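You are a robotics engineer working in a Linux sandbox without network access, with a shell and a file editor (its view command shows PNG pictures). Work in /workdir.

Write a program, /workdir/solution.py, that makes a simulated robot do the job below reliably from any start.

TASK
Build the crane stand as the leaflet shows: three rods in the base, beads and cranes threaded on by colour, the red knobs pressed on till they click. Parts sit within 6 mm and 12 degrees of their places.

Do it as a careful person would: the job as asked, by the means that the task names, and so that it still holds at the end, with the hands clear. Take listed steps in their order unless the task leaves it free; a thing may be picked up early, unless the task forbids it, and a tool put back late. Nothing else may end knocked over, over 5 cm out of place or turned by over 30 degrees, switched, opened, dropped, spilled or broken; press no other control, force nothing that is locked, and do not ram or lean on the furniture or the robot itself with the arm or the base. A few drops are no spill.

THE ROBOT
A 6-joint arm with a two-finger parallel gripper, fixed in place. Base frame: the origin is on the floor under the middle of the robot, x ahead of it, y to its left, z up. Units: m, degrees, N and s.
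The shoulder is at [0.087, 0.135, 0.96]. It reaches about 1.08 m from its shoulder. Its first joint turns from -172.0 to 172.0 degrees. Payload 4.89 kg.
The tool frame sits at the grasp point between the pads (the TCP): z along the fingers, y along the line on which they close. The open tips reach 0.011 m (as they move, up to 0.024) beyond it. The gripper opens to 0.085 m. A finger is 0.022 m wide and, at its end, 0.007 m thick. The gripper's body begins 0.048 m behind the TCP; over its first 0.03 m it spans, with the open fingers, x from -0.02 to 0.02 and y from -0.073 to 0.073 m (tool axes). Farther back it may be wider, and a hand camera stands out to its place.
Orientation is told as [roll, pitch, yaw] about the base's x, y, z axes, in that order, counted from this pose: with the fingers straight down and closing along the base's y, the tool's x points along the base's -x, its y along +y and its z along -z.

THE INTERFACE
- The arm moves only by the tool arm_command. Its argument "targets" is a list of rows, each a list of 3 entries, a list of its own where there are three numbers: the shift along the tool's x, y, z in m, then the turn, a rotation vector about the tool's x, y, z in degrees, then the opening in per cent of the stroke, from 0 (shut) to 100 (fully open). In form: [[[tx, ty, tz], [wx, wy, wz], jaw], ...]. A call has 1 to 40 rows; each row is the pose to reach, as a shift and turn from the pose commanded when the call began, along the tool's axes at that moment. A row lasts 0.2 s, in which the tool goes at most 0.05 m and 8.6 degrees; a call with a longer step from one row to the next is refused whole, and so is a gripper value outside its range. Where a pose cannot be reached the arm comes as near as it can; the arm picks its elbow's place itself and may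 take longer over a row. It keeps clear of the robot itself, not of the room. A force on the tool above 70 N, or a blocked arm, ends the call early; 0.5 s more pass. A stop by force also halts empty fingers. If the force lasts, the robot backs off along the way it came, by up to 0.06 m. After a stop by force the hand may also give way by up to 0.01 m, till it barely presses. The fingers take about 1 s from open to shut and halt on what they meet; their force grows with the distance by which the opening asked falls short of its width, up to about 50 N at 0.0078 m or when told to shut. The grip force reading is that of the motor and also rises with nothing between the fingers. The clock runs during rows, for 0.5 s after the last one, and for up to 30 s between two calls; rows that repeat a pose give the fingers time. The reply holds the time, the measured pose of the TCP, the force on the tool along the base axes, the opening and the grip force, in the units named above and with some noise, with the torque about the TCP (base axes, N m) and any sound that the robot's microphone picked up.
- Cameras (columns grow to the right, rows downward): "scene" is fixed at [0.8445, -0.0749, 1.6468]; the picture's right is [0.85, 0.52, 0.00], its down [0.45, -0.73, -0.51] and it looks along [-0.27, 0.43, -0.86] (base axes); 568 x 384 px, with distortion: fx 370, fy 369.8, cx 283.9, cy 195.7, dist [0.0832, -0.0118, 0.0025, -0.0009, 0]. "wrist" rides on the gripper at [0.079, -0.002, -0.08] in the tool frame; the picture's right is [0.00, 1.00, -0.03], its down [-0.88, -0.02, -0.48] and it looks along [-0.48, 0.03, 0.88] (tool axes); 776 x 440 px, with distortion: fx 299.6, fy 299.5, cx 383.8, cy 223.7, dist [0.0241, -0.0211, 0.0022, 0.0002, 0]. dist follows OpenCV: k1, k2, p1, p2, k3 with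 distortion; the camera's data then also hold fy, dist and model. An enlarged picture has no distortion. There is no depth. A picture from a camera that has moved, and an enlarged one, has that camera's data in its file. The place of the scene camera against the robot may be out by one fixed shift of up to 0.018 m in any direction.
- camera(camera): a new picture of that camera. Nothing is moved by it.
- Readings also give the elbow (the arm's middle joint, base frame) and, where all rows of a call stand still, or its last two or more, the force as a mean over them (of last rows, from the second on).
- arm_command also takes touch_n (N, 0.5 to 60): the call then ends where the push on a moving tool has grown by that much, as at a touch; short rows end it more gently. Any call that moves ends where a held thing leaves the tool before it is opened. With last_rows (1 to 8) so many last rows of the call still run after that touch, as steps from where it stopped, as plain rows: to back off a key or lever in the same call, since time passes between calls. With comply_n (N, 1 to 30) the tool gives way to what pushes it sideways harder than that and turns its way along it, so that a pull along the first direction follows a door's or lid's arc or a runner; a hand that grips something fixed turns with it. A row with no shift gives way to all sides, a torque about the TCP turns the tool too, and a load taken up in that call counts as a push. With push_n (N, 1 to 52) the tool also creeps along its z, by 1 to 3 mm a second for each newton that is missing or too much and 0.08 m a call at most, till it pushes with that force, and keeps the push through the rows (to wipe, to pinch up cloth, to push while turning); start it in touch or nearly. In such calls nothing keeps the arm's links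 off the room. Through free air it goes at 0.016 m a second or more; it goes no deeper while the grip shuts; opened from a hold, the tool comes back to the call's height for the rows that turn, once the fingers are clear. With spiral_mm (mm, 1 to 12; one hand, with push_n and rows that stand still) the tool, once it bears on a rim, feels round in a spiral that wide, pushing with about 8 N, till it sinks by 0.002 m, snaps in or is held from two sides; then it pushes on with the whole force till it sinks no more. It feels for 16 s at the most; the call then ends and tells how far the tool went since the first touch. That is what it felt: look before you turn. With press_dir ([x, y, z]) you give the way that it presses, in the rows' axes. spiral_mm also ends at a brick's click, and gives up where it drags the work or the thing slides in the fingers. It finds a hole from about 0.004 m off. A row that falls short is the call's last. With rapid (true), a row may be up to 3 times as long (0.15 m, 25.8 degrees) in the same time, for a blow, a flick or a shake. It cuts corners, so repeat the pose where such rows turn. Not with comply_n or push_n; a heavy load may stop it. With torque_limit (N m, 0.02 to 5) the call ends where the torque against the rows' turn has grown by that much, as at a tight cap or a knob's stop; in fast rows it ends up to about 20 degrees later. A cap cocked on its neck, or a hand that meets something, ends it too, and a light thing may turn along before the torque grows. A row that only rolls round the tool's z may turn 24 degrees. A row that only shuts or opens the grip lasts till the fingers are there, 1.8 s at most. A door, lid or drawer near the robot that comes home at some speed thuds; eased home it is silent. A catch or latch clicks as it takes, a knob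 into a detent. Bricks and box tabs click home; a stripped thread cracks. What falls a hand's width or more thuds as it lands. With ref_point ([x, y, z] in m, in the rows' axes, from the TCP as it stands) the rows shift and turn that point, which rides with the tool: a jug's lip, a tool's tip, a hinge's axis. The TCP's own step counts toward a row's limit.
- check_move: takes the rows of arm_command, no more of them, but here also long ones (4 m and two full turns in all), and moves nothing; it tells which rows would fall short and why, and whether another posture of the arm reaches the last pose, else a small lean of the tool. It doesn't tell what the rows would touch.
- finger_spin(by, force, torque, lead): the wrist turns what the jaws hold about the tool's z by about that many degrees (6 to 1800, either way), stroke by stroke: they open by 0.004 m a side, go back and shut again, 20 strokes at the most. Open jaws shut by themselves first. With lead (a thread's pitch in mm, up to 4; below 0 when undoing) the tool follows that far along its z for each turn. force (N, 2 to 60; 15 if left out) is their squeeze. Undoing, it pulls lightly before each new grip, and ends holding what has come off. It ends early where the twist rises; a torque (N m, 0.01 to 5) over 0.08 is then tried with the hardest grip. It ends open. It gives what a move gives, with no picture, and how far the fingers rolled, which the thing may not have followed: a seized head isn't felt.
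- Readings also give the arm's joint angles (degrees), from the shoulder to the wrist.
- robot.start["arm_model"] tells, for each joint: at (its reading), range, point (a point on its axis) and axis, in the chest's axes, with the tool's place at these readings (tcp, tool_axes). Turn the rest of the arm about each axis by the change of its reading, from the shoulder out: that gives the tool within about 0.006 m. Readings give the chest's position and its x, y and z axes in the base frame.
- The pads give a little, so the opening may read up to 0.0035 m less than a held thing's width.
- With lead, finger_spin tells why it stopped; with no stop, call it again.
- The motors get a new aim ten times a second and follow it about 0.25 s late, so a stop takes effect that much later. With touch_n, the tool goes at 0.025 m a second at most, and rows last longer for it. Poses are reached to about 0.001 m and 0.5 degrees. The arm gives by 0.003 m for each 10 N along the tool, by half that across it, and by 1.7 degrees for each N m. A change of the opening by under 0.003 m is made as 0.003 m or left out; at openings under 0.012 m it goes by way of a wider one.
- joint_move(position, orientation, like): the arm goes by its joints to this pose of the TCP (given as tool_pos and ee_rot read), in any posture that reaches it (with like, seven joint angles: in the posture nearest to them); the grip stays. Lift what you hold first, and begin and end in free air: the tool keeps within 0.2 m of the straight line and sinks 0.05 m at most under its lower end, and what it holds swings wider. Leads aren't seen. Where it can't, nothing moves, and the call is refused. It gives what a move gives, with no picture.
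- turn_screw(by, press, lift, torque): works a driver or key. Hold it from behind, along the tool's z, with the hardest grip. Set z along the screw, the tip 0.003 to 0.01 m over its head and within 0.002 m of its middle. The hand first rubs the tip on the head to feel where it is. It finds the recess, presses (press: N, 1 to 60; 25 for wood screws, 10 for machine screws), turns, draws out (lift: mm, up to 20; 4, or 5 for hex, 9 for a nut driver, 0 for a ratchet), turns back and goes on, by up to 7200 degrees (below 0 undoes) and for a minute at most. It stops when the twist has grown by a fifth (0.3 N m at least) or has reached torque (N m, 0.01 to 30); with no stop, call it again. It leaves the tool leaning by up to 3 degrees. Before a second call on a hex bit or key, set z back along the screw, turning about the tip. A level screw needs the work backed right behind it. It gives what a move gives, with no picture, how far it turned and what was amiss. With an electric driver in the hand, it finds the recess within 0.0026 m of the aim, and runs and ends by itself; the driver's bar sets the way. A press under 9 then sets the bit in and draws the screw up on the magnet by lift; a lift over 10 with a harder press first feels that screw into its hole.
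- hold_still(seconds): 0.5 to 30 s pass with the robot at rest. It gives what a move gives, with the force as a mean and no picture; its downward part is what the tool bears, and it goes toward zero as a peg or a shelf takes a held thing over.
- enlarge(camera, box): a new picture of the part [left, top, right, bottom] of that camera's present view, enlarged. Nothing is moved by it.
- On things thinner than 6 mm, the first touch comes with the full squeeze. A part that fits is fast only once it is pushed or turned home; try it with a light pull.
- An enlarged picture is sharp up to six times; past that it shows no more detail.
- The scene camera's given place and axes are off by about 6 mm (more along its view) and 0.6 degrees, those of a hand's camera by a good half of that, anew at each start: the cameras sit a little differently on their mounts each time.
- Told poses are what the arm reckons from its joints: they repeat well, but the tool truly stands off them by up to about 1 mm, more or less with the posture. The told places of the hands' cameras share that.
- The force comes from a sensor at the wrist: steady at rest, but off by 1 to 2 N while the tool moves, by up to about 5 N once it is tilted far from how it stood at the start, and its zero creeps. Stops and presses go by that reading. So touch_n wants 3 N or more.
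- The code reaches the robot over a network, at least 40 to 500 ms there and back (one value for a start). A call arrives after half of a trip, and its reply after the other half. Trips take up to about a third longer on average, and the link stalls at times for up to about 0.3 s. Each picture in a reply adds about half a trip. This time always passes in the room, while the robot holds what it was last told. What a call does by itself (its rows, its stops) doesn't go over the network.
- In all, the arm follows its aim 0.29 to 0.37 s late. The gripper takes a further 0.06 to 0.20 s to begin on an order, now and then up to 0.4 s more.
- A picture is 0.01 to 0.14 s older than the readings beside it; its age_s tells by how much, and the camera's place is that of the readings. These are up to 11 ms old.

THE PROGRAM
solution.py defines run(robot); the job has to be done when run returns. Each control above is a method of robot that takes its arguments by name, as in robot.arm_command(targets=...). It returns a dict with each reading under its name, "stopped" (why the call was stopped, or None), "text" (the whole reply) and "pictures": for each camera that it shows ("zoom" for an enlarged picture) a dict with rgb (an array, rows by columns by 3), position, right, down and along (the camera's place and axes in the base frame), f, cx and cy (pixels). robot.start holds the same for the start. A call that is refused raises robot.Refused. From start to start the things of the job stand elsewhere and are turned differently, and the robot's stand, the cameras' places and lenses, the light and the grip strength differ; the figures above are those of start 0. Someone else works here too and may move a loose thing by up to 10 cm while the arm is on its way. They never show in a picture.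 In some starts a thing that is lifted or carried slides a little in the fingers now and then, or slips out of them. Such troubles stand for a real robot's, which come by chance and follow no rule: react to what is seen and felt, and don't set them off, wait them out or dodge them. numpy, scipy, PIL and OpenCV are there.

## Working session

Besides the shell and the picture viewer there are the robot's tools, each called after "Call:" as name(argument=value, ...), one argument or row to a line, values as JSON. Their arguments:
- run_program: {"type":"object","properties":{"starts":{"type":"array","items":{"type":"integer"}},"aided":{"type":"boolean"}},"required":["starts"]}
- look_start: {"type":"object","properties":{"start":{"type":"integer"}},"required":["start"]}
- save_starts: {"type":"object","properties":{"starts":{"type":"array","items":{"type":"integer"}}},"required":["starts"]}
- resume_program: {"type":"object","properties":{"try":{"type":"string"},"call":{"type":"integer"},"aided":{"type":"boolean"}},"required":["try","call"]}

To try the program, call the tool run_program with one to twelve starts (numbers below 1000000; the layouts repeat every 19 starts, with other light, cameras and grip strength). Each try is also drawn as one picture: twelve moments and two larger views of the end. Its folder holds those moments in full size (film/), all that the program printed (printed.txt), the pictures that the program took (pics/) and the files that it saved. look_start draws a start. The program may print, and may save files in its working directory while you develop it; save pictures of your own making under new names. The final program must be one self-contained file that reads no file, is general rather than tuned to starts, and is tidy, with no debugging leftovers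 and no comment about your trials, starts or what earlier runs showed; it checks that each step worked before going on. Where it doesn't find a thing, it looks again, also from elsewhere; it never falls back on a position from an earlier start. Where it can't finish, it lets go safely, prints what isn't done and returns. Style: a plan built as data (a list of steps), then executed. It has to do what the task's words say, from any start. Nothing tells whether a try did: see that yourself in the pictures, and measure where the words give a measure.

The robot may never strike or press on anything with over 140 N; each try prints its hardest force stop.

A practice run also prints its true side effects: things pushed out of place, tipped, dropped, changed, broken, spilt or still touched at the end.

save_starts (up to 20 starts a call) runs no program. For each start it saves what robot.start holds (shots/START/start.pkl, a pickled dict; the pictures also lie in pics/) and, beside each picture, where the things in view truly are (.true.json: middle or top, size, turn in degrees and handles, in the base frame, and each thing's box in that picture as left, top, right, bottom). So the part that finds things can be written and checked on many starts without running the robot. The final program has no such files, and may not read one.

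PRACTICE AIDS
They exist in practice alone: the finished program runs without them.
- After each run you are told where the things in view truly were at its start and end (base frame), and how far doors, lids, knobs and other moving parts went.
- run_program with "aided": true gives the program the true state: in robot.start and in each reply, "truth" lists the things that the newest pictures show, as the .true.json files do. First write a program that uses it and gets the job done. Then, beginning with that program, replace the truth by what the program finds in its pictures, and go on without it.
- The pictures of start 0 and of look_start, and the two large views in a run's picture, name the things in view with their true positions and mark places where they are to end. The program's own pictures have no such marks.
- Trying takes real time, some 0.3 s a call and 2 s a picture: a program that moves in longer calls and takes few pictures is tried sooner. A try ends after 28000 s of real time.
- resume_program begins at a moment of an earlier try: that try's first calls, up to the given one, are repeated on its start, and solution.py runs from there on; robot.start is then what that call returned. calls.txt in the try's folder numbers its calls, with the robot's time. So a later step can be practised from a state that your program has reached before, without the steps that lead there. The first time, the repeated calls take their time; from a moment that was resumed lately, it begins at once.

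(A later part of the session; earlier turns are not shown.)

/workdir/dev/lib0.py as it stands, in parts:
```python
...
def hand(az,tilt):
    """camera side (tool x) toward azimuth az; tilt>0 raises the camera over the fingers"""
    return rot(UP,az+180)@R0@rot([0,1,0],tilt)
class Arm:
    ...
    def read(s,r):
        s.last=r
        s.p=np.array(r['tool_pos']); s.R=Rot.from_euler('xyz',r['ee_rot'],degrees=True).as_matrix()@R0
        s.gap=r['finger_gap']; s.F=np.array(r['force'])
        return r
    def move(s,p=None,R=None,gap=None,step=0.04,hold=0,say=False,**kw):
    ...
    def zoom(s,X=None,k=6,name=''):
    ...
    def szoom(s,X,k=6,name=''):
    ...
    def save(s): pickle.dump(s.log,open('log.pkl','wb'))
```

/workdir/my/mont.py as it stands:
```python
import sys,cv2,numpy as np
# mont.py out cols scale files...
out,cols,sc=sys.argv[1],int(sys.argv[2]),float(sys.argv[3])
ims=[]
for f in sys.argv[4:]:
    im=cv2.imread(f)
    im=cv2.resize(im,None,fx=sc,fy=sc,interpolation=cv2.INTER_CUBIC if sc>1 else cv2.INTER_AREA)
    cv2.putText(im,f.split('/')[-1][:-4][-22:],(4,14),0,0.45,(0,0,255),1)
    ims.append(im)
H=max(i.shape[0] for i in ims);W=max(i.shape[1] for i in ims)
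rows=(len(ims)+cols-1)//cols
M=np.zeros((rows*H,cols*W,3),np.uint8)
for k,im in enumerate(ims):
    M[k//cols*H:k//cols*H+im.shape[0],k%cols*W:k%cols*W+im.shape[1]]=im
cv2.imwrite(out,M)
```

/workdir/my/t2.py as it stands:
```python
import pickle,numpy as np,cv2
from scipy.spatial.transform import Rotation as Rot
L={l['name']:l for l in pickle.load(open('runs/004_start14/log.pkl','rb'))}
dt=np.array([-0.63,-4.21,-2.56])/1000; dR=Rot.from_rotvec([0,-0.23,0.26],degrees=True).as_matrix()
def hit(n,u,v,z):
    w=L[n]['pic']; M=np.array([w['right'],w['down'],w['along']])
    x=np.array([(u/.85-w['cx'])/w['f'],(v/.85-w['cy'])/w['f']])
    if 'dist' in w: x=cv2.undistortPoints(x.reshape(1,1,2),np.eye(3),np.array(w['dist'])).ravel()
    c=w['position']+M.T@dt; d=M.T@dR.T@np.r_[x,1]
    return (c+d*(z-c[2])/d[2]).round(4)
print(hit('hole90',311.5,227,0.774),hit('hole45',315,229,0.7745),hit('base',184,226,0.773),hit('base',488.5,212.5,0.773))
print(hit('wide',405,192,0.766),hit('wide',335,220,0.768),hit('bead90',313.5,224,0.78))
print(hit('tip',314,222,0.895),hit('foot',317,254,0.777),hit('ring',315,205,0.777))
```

```bash
cd /workdir; cut -c1-330 runs/005_start14/printed.txt | head -75; python3 my/mont.py my/m.png 5 0.5 $(ls runs/005_start14/pics/*.png | sed -n 3,40p)
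```

```text
rod at [0.9353 0.281  0.84  ] [-0.82, 0.73, -0.57] [-0.06, -0.14, -0.05] 0.0204 0.0 ["joints allow a turn about the tool's z of: [180.0, -160.0]"]
shut [0.9354 0.2811 0.8402] [-0.62, 0.97, -0.4] [-0.1, -0.13, -0.05] 0.0036 24.5 ["joints allow a turn about the tool's z of: [180.0, -160.0]"]
lift [0.936  0.2821 0.8695] [-0.36, 1.1, -0.34] [-0.13, -0.07, -0.06] 0.0036 24.2 ["joints allow a turn about the tool's z of: [180.0, -160.0]"]
hover [0.6621 0.3628 0.8641] [0.63, 0.32, -0.49] [-0.12, -0.2, -0.04] 0.0036 24.4 ["joints allow a turn about the tool's z of: [170.0, -170.0]"]
MOVE [0.6543 0.3595 0.8566] clock: 22.5 | tool_pos: [0.6543, 0.3597, 0.8762] | ee_rot: [0.1, -19.8, 20.3] | force: [1.1, 0.3, 0.5] | moment: [-0.11, -0.02, 0.0] | finger_gap: 0.0036 | grip_force: 24.6 | joint angles: [20.0, 29.7, 0.0, 101.6, 151.1, 89.8, -0.2]  STOP stopped in row 8: the force on the tool changed by as much as w
touch [0.6619 0.3626 0.8536] [1.1, 0.3, 0.5] [-0.11, -0.02, 0.0] 0.0036 24.6 ["joints allow a turn about the tool's z of: [170.0, -170.0]", "stopped in row 8: the force on the tool changed by as much as was asked; the commanded pose now lies on the row's line, as far along as the tool got"]
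push [0.662  0.3624 0.8536] [0.15, 0.17, 4.12] [-0.13, 0.02, -0.01] 0.0036 25.1 ["joints allow a turn about the tool's z of: [170.0, -170.0]"]
push [0.6622 0.3625 0.8536] [-0.02, 0.22, 7.97] [-0.13, 0.05, -0.02] 0.0036 25.0 ["joints allow a turn about the tool's z of: [170.0, -170.0]"]
push [0.6624 0.3625 0.8539] [-0.21, 0.15, 11.72] [-0.18, 0.03, -0.03] 0.0036 25.0 ["joints allow a turn about the tool's z of: [170.0, -170.0]"]
back [0.662  0.3625 0.8537] [1.1, 0.45, 0.49] [-0.04, -0.01, -0.02] 0.0036 24.5 ["joints allow a turn about the tool's z of: [170.0, -170.0]"]
pull [0.662  0.3623 0.856 ] [0.23, 0.34, -0.69] [-0.07, -0.01, -0.03] 0.0036 24.6 ["joints allow a turn about the tool's z of: [170.0, -170.0]"]
down [0.662  0.3621 0.8539] [0.53, 0.21, 2.48] [0.01, -0.04, -0.01] 0.0036 24.5 ["joints allow a turn about the tool's z of: [170.0, -170.0]"]
open [0.6618 0.3621 0.8528] [-0.01, 0.32, -0.1] [0.0, -0.08, -0.02] 0.02 0.0 ["joints allow a turn about the tool's z of: [170.0, -170.0]"]
bead at [0.7885 0.089  0.766 ] [-0.17, 0.15, 0.93] [0.0, 0.02, 0.0] 0.03 0.1 ["joints allow a turn about the tool's z of: [180.0, -160.0]"]
shut [0.7885 0.0886 0.766 ] [-0.25, -0.17, 1.05] [0.06, -0.04, 0.01] 0.014 0.1 ["joints allow a turn about the tool's z of: [180.0, -160.0]"]
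lift [0.7884 0.0886 0.7954] [-0.9, 0.12, 0.66] [0.0, -0.13, 0.0] 0.014 0.1 ["joints allow a turn about the tool's z of: [180.0, -160.0]"]
hover [0.6599 0.3619 0.9136] [-0.03, 0.37, 0.54] [-0.05, -0.01, 0.02] 0.014 0.1 ["joints allow a turn about the tool's z of: [160.0, -180.0]"]
in [0.66   0.3622 0.8965] [-0.59, 0.45, 0.61] [-0.05, -0.13, 0.01] 0.014 0.3 ["joints allow a turn about the tool's z of: [160.0, -180.0]"]
down [0.6601 0.3612 0.8349] [0.08, 0.27, 1.16] [0.0, 0.04, 0.02] 0.014 0.1 ["joints allow a turn about the tool's z of: [160.0, -180.0]"]
open [0.6599 0.3612 0.8349] [0.45, 0.76, 0.62] [-0.11, 0.09, 0.0] 0.0248 0.0 ["joints allow a turn about the tool's z of: [160.0, -180.0]"]
up [0.6596 0.361  0.9697] [0.4, 0.2, 0.2] [-0.02, 0.06, 0.01] 0.0248 0.2 ["joints allow a turn about the tool's z of: [160.0, -180.0]"]
crane at [0.3179 0.5743 0.7763] [-0.8, 0.97, 1.11] [-0.12, -0.11, 0.03] 0.0168 0.1 ["joints allow a turn about the tool's z of: [160.0, -180.0]"]
shut [0.3179 0.5744 0.7763] [-0.83, 1.04, 1.14] [-0.17, -0.1, 0.02] 0.0108 18.8 ["joints allow a turn about the tool's z of: [160.0, -180.0]"]
lift [0.3176 0.5731 0.8055] [-0.18, 0.69, 0.39] [-0.09, -0.01, 0.0] 0.0108 15.8 ["joints allow a turn about the tool's z of: [160.0, -180.0]"]
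hover [0.6603 0.3613 0.9238] [-0.01, -0.38, 0.25] [0.09, -0.01, 0.01] 0.0108 15.7 ["joints allow a turn about the tool's z of: [260.0, -80.0]"]
in [0.6595 0.3616 0.9059] [0.02, 0.3, 1.07] [-0.02, 0.02, 0.01] 0.0108 16.0 ["joints allow a turn about the tool's z of: [260.0, -80.0]"]
down [0.6604 0.3615 0.8328] [-0.46, 0.44, 1.31] [-0.01, -0.06, 0.01] 0.0108 15.7 ["joints allow a turn about the tool's z of: [260.0, -80.0]"]
open [0.6603 0.3615 0.8328] [-0.45, 0.43, 1.38] [-0.07, -0.07, 0.01] 0.0172 0.0 ["joints allow a turn about the tool's z of: [260.0, -80.0]"]
up [0.6597 0.3616 0.9694] [-0.3, 0.0, 0.6] [0.01, -0.04, 0.01] 0.0172 0.0 ["joints allow a turn about the tool's z of: [260.0, -80.0]"]
bead2 at [0.8068 0.2025 0.7653] [-0.41, 0.5, 1.0] [-0.06, -0.06, 0.01] 0.0304 0.0 ["joints allow a turn about the tool's z of: [180.0, -170.0]"]
shut [0.8068 0.2025 0.7654] [-0.43, 0.48, 1.03] [-0.06, -0.06, 0.01] 0.0148 29.2 ["joints allow a turn about the tool's z of: [180.0, -170.0]"]
lift [0.8059 0.2019 0.7962] [0.18, 0.91, 0.68] [-0.1, 0.04, 0.0] 0.0148 29.1 ["joints allow a turn about the tool's z of: [180.0, -170.0]"]
hover [0.6605 0.3612 0.9141] [-0.69, 0.61, 0.47] [-0.05, -0.09, 0.01] 0.0148 28.6 ["joints allow a turn about the tool's z of: [160.0, -180.0]"]
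in [0.6601 0.3615 0.8956] [-0.67, -0.01, 0.15] [0.0, -0.11, 0.01] 0.0148 28.1 ["joints allow a turn about the tool's z of: [160.0, -180.0]"]
down [0.66   0.3616 0.8397] [0.21, 0.01, 0.56] [0.03, 0.03, 0.0] 0.0148 28.6 ["joints allow a turn about the tool's z of: [160.0, -180.0]"]
open [0.6601 0.3615 0.8397] [0.18, -0.05, 0.64] [0.03, 0.02, 0.01] 0.0248 0.1 ["joints allow a turn about the tool's z of: [160.0, -180.0]"]
up [0.6588 0.3617 0.9702] [-0.2, 0.0, 0.5] [0.01, -0.02, 0.01] 0.0248 0.1 ["joints allow a turn about the tool's z of: [160.0, -180.0]"]
crane2 at [0.3998 0.495  0.7764] [-0.22, 0.73, 0.57] [-0.09, -0.03, 0.02] 0.0168 0.1 ["joints allow a turn about the tool's z of: [180.0, -170.0]"]
shut [0.3998 0.4949 0.7764] [-0.11, 0.88, 0.51] [-0.13, -0.02, 0.03] 0.0108 16.2 ["joints allow a turn about the tool's z of: [180.0, -170.0]"]
lift [0.3994 0.4946 0.8063] [-0.23, 0.81, 0.32] [-0.08, -0.03, 0.01] 0.0108 16.2 ["joints allow a turn about the tool's z of: [180.0, -170.0]"]
hover [0.66   0.3616 0.9235] [0.0, 0.17, 0.35] [-0.01, -0.02, 0.02] 0.0108 16.7 ["joints allow a turn about the tool's z of: [260.0, -80.0]"]
in [0.6602 0.3617 0.9067] [-0.31, 0.48, 0.7] [-0.06, -0.03, 0.03] 0.0108 16.2 ["joints allow a turn about the tool's z of: [260.0, -80.0]"]
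down [0.66   0.3619 0.8697] [-0.75, 0.3, 0.51] [-0.03, -0.11, 0.01] 0.0108 16.0 ["joints allow a turn about the tool's z of: [260.0, -80.0]"]
open [0.66   0.362  0.8697] [-0.67, 0.59, 0.42] [-0.11, -0.09, 0.02] 0.0172 0.1 ["joints allow a turn about the tool's z of: [260.0, -80.0]"]
up [0.6587 0.3618 0.97  ] [-0.2, 1.4, 0.2] [-0.2, -0.02, 0.0] 0.0172 0.0 ["joints allow a turn about the tool's z of: [260.0, -80.0]"]
knob at [0.7642 0.1294 0.7604] [0.35, 0.76, 0.78] [-0.1, 0.04, 0.01] 0.0304 0.0 ["joints allow a turn about the tool's z of: [180.0, -160.0]"]
shut [0.764  0.1295 0.7604] [0.33, 0.57, 0.74] [-0.07, 0.07, 0.02] 0.0168 28.8 ["joints allow a turn about the tool's z of: [180.0, -160.0]"]
lift [0.7639 0.1296 0.79  ] [-0.19, -0.21, 0.54] [0.06, -0.02, 0.0] 0.0168 28.9 ["joints allow a turn about the tool's z of: [180.0, -160.0]"]
MOVE [0.7642 0.1293 0.984 ] clock: 167.6 | tool_pos: [0.7639, 0.1287, 0.984] | ee_rot: [-0.2, -0.1, 10.1] | force: [-0.4, 1.4, 0.0] | moment: [-0.2, -0.06, 0.0] | finger_gap: 0.0 | grip_force: 21.2 | joint angles: [-0.4, 31.6, 0.0, 72.7, 104.4, 90.2, -10.5]  STOP stopped in row 5: the held thing left the tool; the commanded pose
hover [0.6605 0.3615 0.9083] [0.19, 1.25, 0.69] [-0.15, 0.05, 0.01] 0.0 20.7 ["joints allow a turn about the tool's z of: [160.0, -180.0]"]
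MOVE [0.66   0.3616 0.914 ] clock: 175.6 | tool_pos: [0.6606, 0.3618, 0.9192] | ee_rot: [0.1, 0.1, 9.9] | force: [0.1, 0.7, 1.5] | moment: [-0.1, 0.02, 0.02] | finger_gap: 0.0 | grip_force: 18.3 | joint angles: [20.0, 32.6, 0.0, 81.0, 113.5, 89.9, 10.1]  STOP stopped in row 10: the force on the tool changed by as much as was ask
in [0.6606 0.3618 0.8952] [0.1, 0.7, 1.5] [-0.1, 0.02, 0.02] 0.0 18.3 ["joints allow a turn about the tool's z of: [160.0, -180.0]", "stopped in row 10: the force on the tool changed by as much as was asked; the commanded pose now lies on the row's line, as far along as the tool got"]
push [0.6609 0.3608 0.8951] [-0.08, 0.99, 5.06] [-0.15, -0.02, 0.01] 0.0 19.3 ["joints allow a turn about the tool's z of: [160.0, -180.0]"]
push [0.6612 0.3612 0.8949] [-0.62, 0.88, 8.49] [-0.11, -0.07, -0.01] 0.0 19.1 ["joints allow a turn about the tool's z of: [160.0, -180.0]"]
push [0.6611 0.3617 0.8949] [-0.67, 0.82, 12.16] [-0.07, -0.12, 0.01] 0.0 18.7 ["joints allow a turn about the tool's z of: [160.0, -180.0]"]
push [0.6614 0.3618 0.8948] [-0.7, 0.97, 16.01] [-0.15, -0.09, 0.01] 0.0 19.2 ["joints allow a turn about the tool's z of: [160.0, -180.0]"]
push [0.6617 0.3612 0.8946] [-0.78, 0.94, 19.89] [-0.12, -0.13, 0.01] 0.0 19.1 ["joints allow a turn about the tool's z of: [160.0, -180.0]"]
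push [0.6622 0.3615 0.8945] [-0.39, 0.82, 23.3] [-0.07, -0.07, 0.02] 0.0 19.3 ["joints allow a turn about the tool's z of: [160.0, -180.0]"]
pull [0.6619 0.3617 0.8946] [-0.12, 0.55, 18.55] [-0.06, -0.03, 0.01] 0.0 18.8 ["joints allow a turn about the tool's z of: [160.0, -180.0]"]
pull [0.6616 0.361  0.8947] [0.14, -0.08, 12.49] [-0.01, 0.01, 0.01] 0.0 18.9 ["joints allow a turn about the tool's z of: [160.0, -180.0]"]
pull [0.661  0.3613 0.895 ] [0.1, -0.04, 6.96] [0.02, 0.01, 0.01] 0.0 18.8 ["joints allow a turn about the tool's z of: [160.0, -180.0]"]
pull [0.6601 0.3615 0.8952] [-0.64, 0.25, 1.87] [-0.03, -0.08, 0.01] 0.0 21.2 ["joints allow a turn about the tool's z of: [160.0, -180.0]"]
open [0.66   0.3616 0.8952] [-0.58, 0.33, 1.2] [-0.04, -0.05, 0.01] 0.03 0.1 ["joints allow a turn about the tool's z of: [160.0, -180.0]"]
up [0.6596 0.3614 0.9698] [-0.1, 0.7, 0.5] [-0.1, 0.01, 0.0] 0.03 0.0 ["joints allow a turn about the tool's z of: [160.0, -180.0]"]
[{"name": "slate crane base", "centre": [0.659, 0.363, 0.761], "size": [0.3, 0.07, 0.027], "yaw": 107.0, "tilt": 0, "foot_top_z": [0.748, 0.774]}, {"name": "small green crane", "centre": [0.659, 0.362, 0.798], "size": [0.079, 0.102, 0.045], "yaw": 107.0, "tilt": 1, "foot_top_z": [0.773, 0.823]}, {"name": "brass rod", "centre": [
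```

View /workdir/my/m.png

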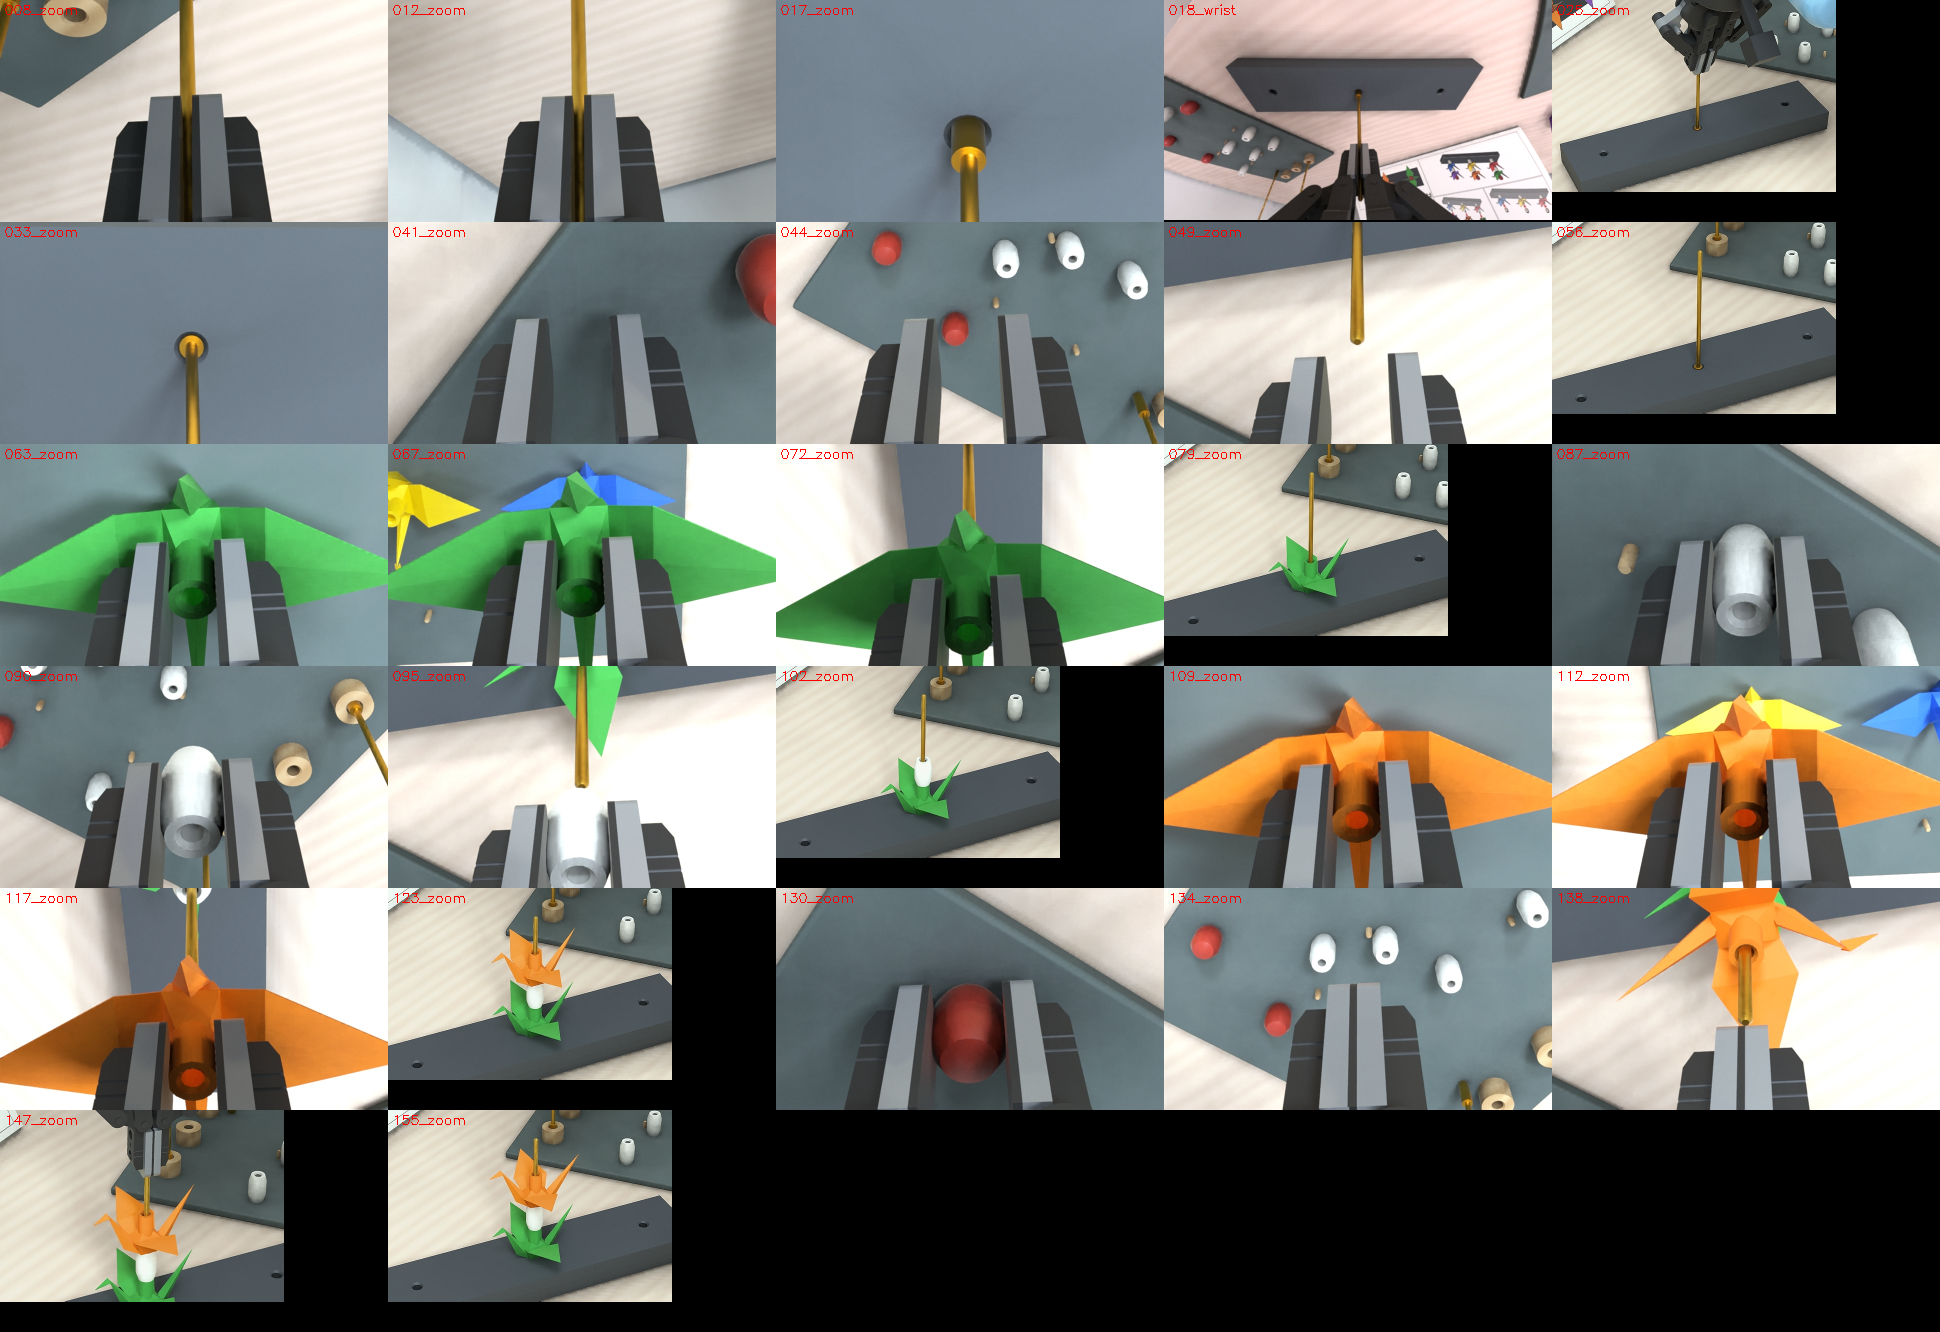

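```bash
cd /workdir; sed -n 96,112p runs/005_start14/calls.txt; cat > dev/e4.py <<'EOF'
def run(robot):
    robot.start.update(robot.hold_still(seconds=0.5)); robot.start['pictures']={}
    A=Arm(robot)
    TIP=np.array([0,0,0.024])
    def go(X,R,**kw): return A.move(np.array(X)-R@TIP,R,**kw)
    def st(n):
        r=A.last; t=r['text'].split('\n'); extra=[x[:90] for x in t if x.split(':')[0] not in('clock','tool_pos','ee_rot','force','mean force','moment','finger_gap','grip_force','joint angles','elbow','chest position','chest axes') and 'joints allow' not in x]
        print(n,np.round(A.p+A.R@TIP,4),r.get('mean force',r['force']),r['finger_gap'],r['grip_force'],extra)
    def pick(X,R,op,cl,name):
        X=np.array(X); go([X[0],X[1],max(0.95,X[2]+0.08)],R,gap=op); go(X+[0,0,0.03],R,hold=1); go(X,R,step=0.01,hold=2); go(X,R,hold=2); st(name+' at')
        A.move(gap=cl,hold=2); st('shut'); A.zoom(X,4,name+'_0')
        go(X+[0,0,0.03],R,step=0.005,hold=2); st('lift'); go([X[0],X[1],0.92],R,step=0.02); st('up')
    H=np.array([0.66,0.3616,0.774])
    def thread(R,below,name,op,end):
        go([H[0],H[1],0.92],R); z=0.897+below
        go([H[0],H[1],z+0.006],R,hold=2); go([H[0],H[1],z+0.006],R,hold=2); st('hover'); A.zoom([H[0],H[1],z-0.01],4,name+'_h')
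        go([H[0],H[1],z-0.012],R,step=0.002,touch_n=4,hold=2); st('in')
        for i in range(12):
            A.read(robot.arm_command(targets=[[(A.R.T@[0,0,-0.002]).tolist(),[0,0,0],A.jaw]]*4)); st('push')
            if A.F[2]>45: break
        A.zoom([H[0],H[1],z-0.01],4,name+'_h')
        for i in range(12):
            A.read(robot.arm_command(targets=[[(A.R.T@[0,0,0.003]).tolist(),[0,0,0],A.jaw]]*4)); st('pull')
            if A.F[2]<-3: break
        A.move(gap=op,hold=1); st('open'); go([H[0],H[1],0.93],R); st('up'); A.szoom(H+[0,0,0.1],6,name); A.zoom([H[0],H[1],z-0.01],4,name+'_h')
    V=hand(190,0)
    pick([KX,KY,0.758],V,0.03,0.0,'knob'); thread(V,0.003,'knob',0.03,None)
    A.save()
EOF
cat >> my/t2.py <<'EOF'
print(hit('wide',274,306,0.766),hit('wide',325.5,351,0.766))
EOF
python3 my/t2.py | tail -1
```

```text
96 150.6 s arm_command
97 151.9 s arm_command
98 153.2 s arm_command
99 153.3 s enlarge
100 156.6 s arm_command
101 158.5 s arm_command
102 160.2 s arm_command
103 161.5 s arm_command
104 163.2 s arm_command
105 163.3 s enlarge
106 165.7 s arm_command
107 167.6 s arm_command
108 167.7 s enlarge
109 170.0 s arm_command
110 171.5 s arm_command
111 172.8 s arm_command
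112 172.9 s enlarge
[0.8755 0.0505 0.766 ] [0.9275 0.0979 0.766 ]
```

```bash
cd /workdir; (cat dev/lib0.py; echo "KX,KY=0.7642,0.1293"; cat dev/e4.py) > solution.py
```

```text
(no output)
```

Call:
resume_program(
  try="runs/005_start14",
  call=99,
  aided=true,
)

```text
start 14: the program ran to its end; ended at 217 s after 45 calls; force stops 0; side effects: none; picture: runs/006_start14/film.png
truly, at the start (base frame, m): slate crane base middle [0.659, 0.363, 0.761], turned 107.0 degrees; brass rod middle [0.883, 0.309, 0.825], turned -178.0 degrees; white paper bead middle [0.789, 0.09, 0.768], turned -9.0 degrees; small red crane middle [0.529, 0.812, 0.771], turned 43.0 degrees; white paper bead middle [0.828, 0.241, 0.768], turned 118.0 degrees; small green crane middle [0.317, 0.574, 0.779], turned 46.0 degrees; brass rod middle [0.933, 0.283, 0.825], turned 15.0 degrees; white paper bead middle [0.863, 0.159, 0.768], turned 12.0 degrees; small yellow crane middle [0.466, 0.565, 0.779], turned 46.0 degrees; white paper bead middle [0.879, 0.201, 0.768], turned -150.0 degrees; small orange crane middle [0.399, 0.495, 0.779], turned 46.0 degrees; brass rod middle [0.98, 0.233, 0.825], turned 78.0 degrees; white paper bead middle [0.806, 0.204, 0.768], turned -137.0 degrees; small blue crane middle [0.384, 0.644, 0.779], turned 46.0 degrees; white paper bead middle [0.966, 0.162, 0.768], turned -77.0 degrees; small purple crane middle [0.614, 0.744, 0.771], turned 152.0 degrees
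truly, at the end (base frame, m): slate crane base middle [0.659, 0.363, 0.761], turned 107.0 degrees; brass rod middle [0.883, 0.309, 0.825], turned -178.0 degrees; white paper bead middle [0.873, 0.122, 0.768], turned -14.0 degrees; small red crane middle [0.529, 0.812, 0.771], turned 43.0 degrees; white paper bead middle [0.828, 0.241, 0.768], turned 118.0 degrees; small green crane middle [0.659, 0.362, 0.798], turned 107.0 degrees; brass rod middle [0.659, 0.363, 0.825], turned 9.0 degrees; white paper bead middle [0.863, 0.159, 0.768], turned 12.0 degrees; small yellow crane middle [0.466, 0.565, 0.779], turned 46.0 degrees; white paper bead middle [0.879, 0.201, 0.768], turned -150.0 degrees; small orange crane middle [0.659, 0.362, 0.853], turned 104.0 degrees; brass rod middle [0.98, 0.233, 0.825], turned 78.0 degrees; white paper bead middle [0.659, 0.362, 0.817], turned -163.0 degrees; small blue crane middle [0.384, 0.644, 0.779], turned 46.0 degrees; white paper bead middle [0.966, 0.162, 0.768], turned -77.0 degrees; small purple crane middle [0.614, 0.744, 0.771], turned 152.0 degrees
rce: 21.3 | joint angles: [-0.5, 33.3, 0.0, 76.0, 109.2, 89.6, -10.3]  STOP stopped in row 7: the held thing left the tool; the commanded pose is now the measured one {}
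up [0.764  0.1293 0.9195] [-0.4, 0.6, 0.1] 0.0 21.3 ['heard: thud', 'stopped in row 7: the held thing left the tool; the commanded pose is now the measured one']
hover [0.6596 0.3619 0.9058] [-0.92, 0.26, 0.3] 0.0 21.4 []
MOVE [0.66   0.3616 0.912 ] clock: 177.0 | tool_pos: [0.66, 0.362, 0.9193] | ee_rot: [0.2, -0.1, 9.8] | force: [0.1, 1.1, 1.9] | moment: [-0.13, 0.01, 0.0] | finger_gap: 0.0 | grip_force: 19.6 | joint angles: [20.0, 32.5, 0.0, 81.2, 113.8, 89.8, 10.2]  STOP stopped in row 8: the force on the tool changed by as much as was asked; the commanded pose now lies on the row's line, as far along as the tool got {}
in [0.66   0.3621 0.8953] [0.1, 1.1, 1.9] 0.0 19.6 ['stopped in row 8: the force on the tool changed by as much as was asked; the commanded pos']
push [0.6603 0.3612 0.8952] [-0.34, 1.07, 4.58] 0.0 19.2 []
push [0.6604 0.3616 0.8951] [-0.44, 0.72, 8.86] 0.0 19.4 []
push [0.6612 0.3619 0.895 ] [-0.4, 0.89, 12.35] 0.0 19.5 []
push [0.6614 0.3618 0.8949] [-0.18, 0.47, 16.24] 0.0 19.3 []
push [0.6612 0.3618 0.8948] [0.15, 0.24, 20.08] 0.0 18.8 []
push [0.6615 0.362  0.8947] [0.28, 0.23, 24.1] 0.0 19.1 []
push [0.6624 0.3616 0.8945] [0.55, -0.1, 26.38] 0.0 18.5 []
push [0.6625 0.362  0.8944] [0.53, 0.29, 29.76] 0.0 19.4 []
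push [0.6629 0.3618 0.8944] [0.58, 0.22, 33.64] 0.0 18.4 []
push [0.6622 0.3618 0.8943] [0.25, 0.04, 37.5] 0.0 18.9 []
push [0.6631 0.3619 0.8943] [0.31, 0.77, 41.44] 0.0 19.3 []
push [0.6634 0.3622 0.8944] [0.44, 0.81, 45.16] 0.0 18.7 []
pull [0.6632 0.3624 0.8945] [0.38, 0.9, 39.7] 0.0 19.0 []
pull [0.663  0.3621 0.8946] [0.08, 0.83, 33.95] 0.0 19.1 []
pull [0.6631 0.3619 0.8946] [0.15, 0.56, 29.93] 0.0 18.5 []
pull [0.6624 0.3622 0.8947] [-0.71, 0.56, 22.53] 0.0 19.0 []
pull [0.6619 0.3616 0.8947] [-0.79, 0.43, 18.5] 0.0 19.1 []
pull [0.6618 0.362  0.8949] [-1.05, 0.06, 12.55] 0.0 19.0 []
pull [0.6611 0.3613 0.895 ] [-0.86, 0.82, 6.61] 0.0 19.1 []
pull [0.6601 0.3614 0.8953] [-0.73, 0.88, 1.28] 0.0 18.7 []
pull [0.6602 0.3614 0.8984] [-0.45, 0.5, 0.47] 0.0 21.0 []
pull [0.66   0.3617 0.9015] [-0.57, 1.04, 0.57] 0.0 20.8 []
pull [0.6602 0.3617 0.9037] [-0.71, 0.26, 0.85] 0.0 21.5 []
pull [0.6601 0.3615 0.9073] [-0.87, 0.93, 1.0] 0.0 21.1 []
open [0.6601 0.3615 0.9073] [-0.76, 1.04, 0.65] 0.03 0.2 []
up [0.6605 0.3616 0.9298] [-0.2, 0.4, 0.1] 0.03 0.0 []
```

```bash
cd /workdir; ls runs/006_start14/film; python3 my/mont.py my/m.png 2 0.8 $(ls runs/006_start14/film/*.png | sed -n '2p;3p;4p;12p')
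```

```text
00_0s.png
01_19s.png
02_36s.png
03_53s.png
04_71s.png
05_88s.png
06_99s.png
07_120s.png
08_142s.png
09_170s.png
10_201s.png
11_217s.png
```

View /workdir/my/m.png

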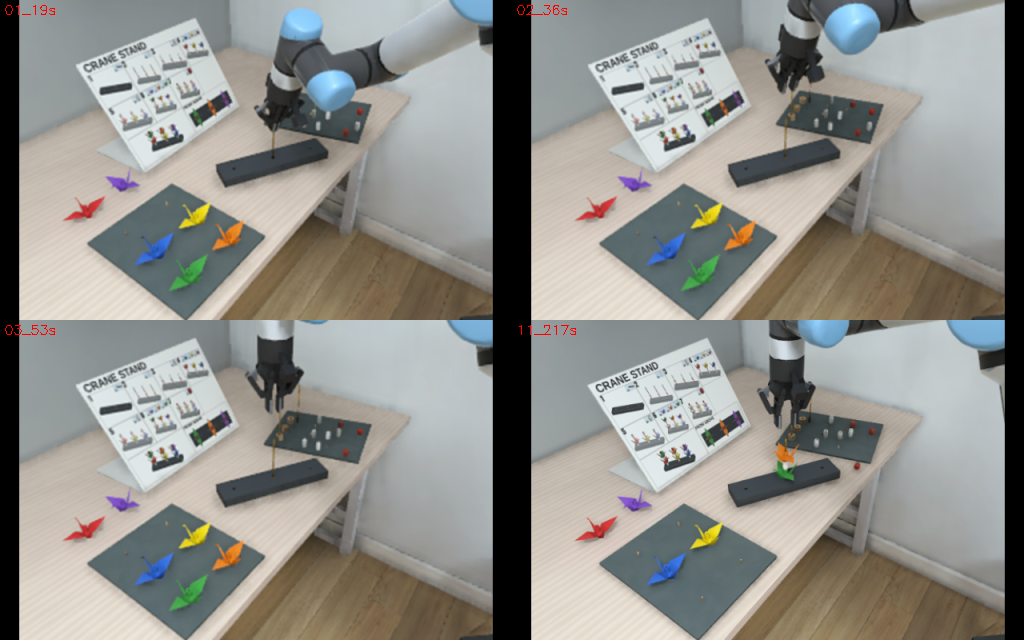

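```bash
cd /workdir; (cat dev/lib0.py; echo "KX,KY=0.8755,0.0505"; cat dev/e4.py) > solution.py
```

```text
(no output)
```

Call:
resume_program(
  try="runs/005_start14",
  call=108,
)

```text
start 14: the program ran to its end; ended at 229 s after 45 calls; force stops 0; side effects: crane knob0 was dropped, not set down; picture: runs/007_start14/film.png
truly, at the start (base frame, m): slate crane base middle [0.659, 0.363, 0.761], turned 107.0 degrees; brass rod middle [0.883, 0.309, 0.825], turned -178.0 degrees; white paper bead middle [0.789, 0.09, 0.768], turned -9.0 degrees; small red crane middle [0.529, 0.812, 0.771], turned 43.0 degrees; white paper bead middle [0.828, 0.241, 0.768], turned 118.0 degrees; small green crane middle [0.317, 0.574, 0.779], turned 46.0 degrees; brass rod middle [0.933, 0.283, 0.825], turned 15.0 degrees; white paper bead middle [0.863, 0.159, 0.768], turned 12.0 degrees; small yellow crane middle [0.466, 0.565, 0.779], turned 46.0 degrees; white paper bead middle [0.879, 0.201, 0.768], turned -150.0 degrees; small orange crane middle [0.399, 0.495, 0.779], turned 46.0 degrees; brass rod middle [0.98, 0.233, 0.825], turned 78.0 degrees; white paper bead middle [0.806, 0.204, 0.768], turned -137.0 degrees; small blue crane middle [0.384, 0.644, 0.779], turned 46.0 degrees; white paper bead middle [0.966, 0.162, 0.768], turned -77.0 degrees; small purple crane middle [0.614, 0.744, 0.771], turned 152.0 degrees
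truly, at the end (base frame, m): slate crane base middle [0.659, 0.363, 0.761], turned 107.0 degrees; brass rod middle [0.883, 0.309, 0.825], turned -178.0 degrees; white paper bead middle [0.873, 0.122, 0.768], turned -14.0 degrees; small red crane middle [0.529, 0.812, 0.771], turned 43.0 degrees; white paper bead middle [0.828, 0.241, 0.768], turned 118.0 degrees; small green crane middle [0.659, 0.363, 0.798], turned 107.0 degrees; brass rod middle [0.659, 0.363, 0.825], turned 10.0 degrees; white paper bead middle [0.863, 0.159, 0.768], turned 12.0 degrees; small yellow crane middle [0.466, 0.565, 0.779], turned 46.0 degrees; white paper bead middle [0.879, 0.201, 0.768], turned -150.0 degrees; small orange crane middle [0.659, 0.363, 0.853], turned 106.0 degrees; brass rod middle [0.98, 0.233, 0.825], turned 78.0 degrees; white paper bead middle [0.659, 0.362, 0.817], turned -165.0 degrees; small blue crane middle [0.384, 0.644, 0.779], turned 46.0 degrees; white paper bead middle [0.966, 0.162, 0.768], turned -77.0 degrees; small purple crane middle [0.614, 0.744, 0.771], turned 152.0 degrees
8753 0.0504 0.7582] [-1.07, 1.12, 0.78] 0.03 0.0 []
shut [0.8753 0.0504 0.7582] [-1.1, 1.15, 0.75] 0.0168 28.7 []
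lift [0.8753 0.0501 0.7872] [-0.57, 0.07, 0.82] 0.0168 28.6 []
up [0.8751 0.0504 0.9204] [0.1, 0.9, 0.1] 0.0168 28.7 []
hover [0.6593 0.3619 0.9059] [-0.22, 0.11, 0.78] 0.0168 29.1 []
MOVE [0.66   0.3616 0.912 ] clock: 190.1 | tool_pos: [0.6609, 0.3623, 0.9143] | ee_rot: [0.2, 0.1, 10.0] | force: [-0.9, 0.7, 1.7] | moment: [-0.09, -0.11, 0.02] | finger_gap: 0.0168 | grip_force: 28.3 | joint angles: [20.0, 32.9, 0.0, 81.2, 114.1, 89.8, 10.0]  STOP stopped in row 10: the force on the tool changed by as much as was asked; the commanded pose now lies on the row's line, as far along as the tool got {}
in [0.6608 0.3624 0.8903] [-0.9, 0.7, 1.7] 0.0168 28.3 ['stopped in row 10: the force on the tool changed by as much as was asked; the commanded po']
push [0.6611 0.3625 0.8901] [-0.93, 0.69, 4.9] 0.0168 29.5 []
push [0.6614 0.3625 0.8898] [-1.22, 0.62, 8.56] 0.0168 28.8 []
push [0.6611 0.3629 0.8882] [-0.46, 0.5, 10.15] 0.0168 28.5 []
push [0.6617 0.362  0.8876] [-0.7, 0.44, 11.32] 0.0168 29.1 []
push [0.661  0.3624 0.8853] [-0.61, 0.45, 10.33] 0.0168 28.5 []
push [0.6606 0.3625 0.8833] [-0.49, 0.37, 11.53] 0.0168 28.6 []
push [0.6614 0.3628 0.8828] [-0.59, 0.18, 13.4] 0.0168 29.2 []
push [0.6609 0.3629 0.8797] [-0.38, 0.89, 12.33] 0.0164 28.7 []
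push [0.6615 0.3625 0.8774] [-0.67, 0.98, 12.28] 0.0164 28.6 []
push [0.6609 0.3628 0.8758] [0.06, 0.56, 12.49] 0.0164 29.2 []
push [0.6615 0.3627 0.8733] [0.22, 0.04, 12.23] 0.0164 28.6 []
push [0.6611 0.3627 0.8717] [0.09, 0.12, 11.87] 0.0164 28.2 []
pull [0.6613 0.3628 0.8719] [-0.09, 0.56, 7.75] 0.0164 28.8 []
pull [0.6604 0.3621 0.8721] [-0.18, 0.46, 1.89] 0.0164 28.5 []
pull [0.6602 0.362  0.8751] [-0.75, 0.63, 0.55] 0.0164 28.3 []
pull [0.6601 0.3621 0.8783] [-0.83, 0.95, -0.03] 0.0164 29.3 []
pull [0.6604 0.3619 0.8808] [-0.64, 0.83, -0.18] 0.0164 28.9 []
pull [0.6604 0.3623 0.8841] [-0.37, 0.69, 0.09] 0.0164 28.8 []
pull [0.6604 0.3622 0.887 ] [-0.39, 0.49, 0.42] 0.0164 28.9 []
pull [0.6604 0.3624 0.89  ] [-0.35, 0.61, 1.29] 0.0164 29.1 []
pull [0.6602 0.3623 0.8929] [-0.38, 0.15, 0.28] 0.0164 29.0 []
pull [0.6602 0.3623 0.896 ] [-0.74, 0.63, 0.53] 0.0164 28.8 []
pull [0.6601 0.3623 0.8988] [-1.05, -0.25, 0.16] 0.0164 28.5 []
pull [0.6604 0.3624 0.9021] [-0.35, 0.42, 0.02] 0.0164 28.9 []
open [0.6604 0.3624 0.9021] [-0.38, 0.42, 0.03] 0.03 0.0 []
up [0.66   0.3612 0.9296] [0.0, 0.4, 0.6] 0.03 0.0 []
```

```bash
cd /workdir; cut -c1-200 runs/007_start14/printed.txt | head -12;  python3 my/mont.py my/m.png 3 0.7 $(ls runs/007_start14/pics/*.png | tail -5)
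```

```text
knob at [0.8753 0.0504 0.7582] [-1.07, 1.12, 0.78] 0.03 0.0 []
shut [0.8753 0.0504 0.7582] [-1.1, 1.15, 0.75] 0.0168 28.7 []
lift [0.8753 0.0501 0.7872] [-0.57, 0.07, 0.82] 0.0168 28.6 []
up [0.8751 0.0504 0.9204] [0.1, 0.9, 0.1] 0.0168 28.7 []
hover [0.6593 0.3619 0.9059] [-0.22, 0.11, 0.78] 0.0168 29.1 []
MOVE [0.66   0.3616 0.912 ] clock: 190.1 | tool_pos: [0.6609, 0.3623, 0.9143] | ee_rot: [0.2, 0.1, 10.0] | force: [-0.9, 0.7, 1.7] | moment: [-0.09, -0.11, 0.02] | finger_gap: 0.0168 | grip_force: 28.
in [0.6608 0.3624 0.8903] [-0.9, 0.7, 1.7] 0.0168 28.3 ['stopped in row 10: the force on the tool changed by as much as was asked; the commanded po']
push [0.6611 0.3625 0.8901] [-0.93, 0.69, 4.9] 0.0168 29.5 []
push [0.6614 0.3625 0.8898] [-1.22, 0.62, 8.56] 0.0168 28.8 []
push [0.6611 0.3629 0.8882] [-0.46, 0.5, 10.15] 0.0168 28.5 []
push [0.6617 0.362  0.8876] [-0.7, 0.44, 11.32] 0.0168 29.1 []
push [0.661  0.3624 0.8853] [-0.61, 0.45, 10.33] 0.0168 28.5 []
```

View /workdir/my/m.png

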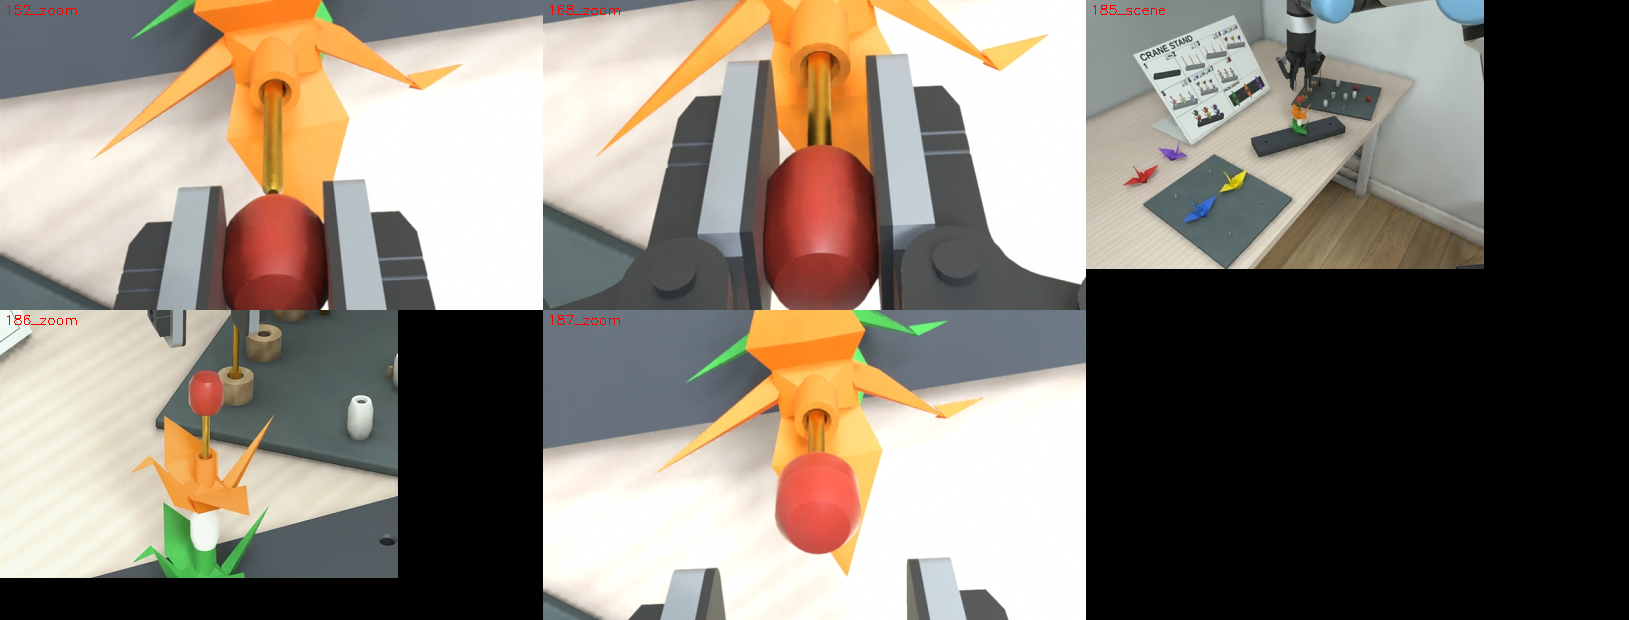

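```bash
cd /workdir; tail -2 runs/007_start14/calls.txt; cat > dev/e5.py <<'EOF'
def run(robot):
    robot.start.update(robot.hold_still(seconds=0.5)); robot.start['pictures']={}
    A=Arm(robot)
    TIP=np.array([0,0,0.024])
    def go(X,R,**kw): return A.move(np.array(X)-R@TIP,R,**kw)
    def st(n):
        r=A.last; t=r['text'].split('\n'); extra=[x[:90] for x in t if x.split(':')[0] not in('clock','tool_pos','ee_rot','force','mean force','moment','finger_gap','grip_force','joint angles','elbow','chest position','chest axes') and 'joints allow' not in x]
        print(n,np.round(A.p+A.R@TIP,4),r['ee_rot'],r.get('mean force',r['force']),r['finger_gap'],extra,r.get('heard'))
    H=np.array([0.66,0.3616,0.774]); R=hand(190,0)
    A.move(gap=0)
    go([H[0],H[1],0.915],R,hold=2)
    go([H[0],H[1],0.89],R,step=0.002,touch_n=4,hold=2); st('in')
    for i in range(16):
        A.read(robot.arm_command(targets=[[(A.R.T@[0,0,-0.002]).tolist(),[0,0,0],A.jaw]]*4)); st('push')
        if A.F[2]>45: break
    go([H[0],H[1],0.95],R); st('up'); A.szoom(H+[0,0,0.1],6,'k'); A.zoom([H[0],H[1],0.89],4,'h')
    A.move(gap=0.03); go([H[0],H[1],0.888],R,step=0.01,hold=2); A.move(gap=0); st('grip')
    for i in range(4):
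        A.read(robot.arm_command(targets=[[(A.R.T@[0,0,0.002]).tolist(),[0,0,0],A.jaw]]*4)); st('pull')
    A.szoom(H+[0,0,0.06],4,'k')
    print([t for t in A.log[-1]['truth'] if abs(t['centre'][0]-0.66)<0.02 and 'rod' in t['name']])
EOF
cat dev/lib0.py dev/e5.py > solution.py
```

```text
152 229.0 s enlarge
153 229.2 s enlarge
```

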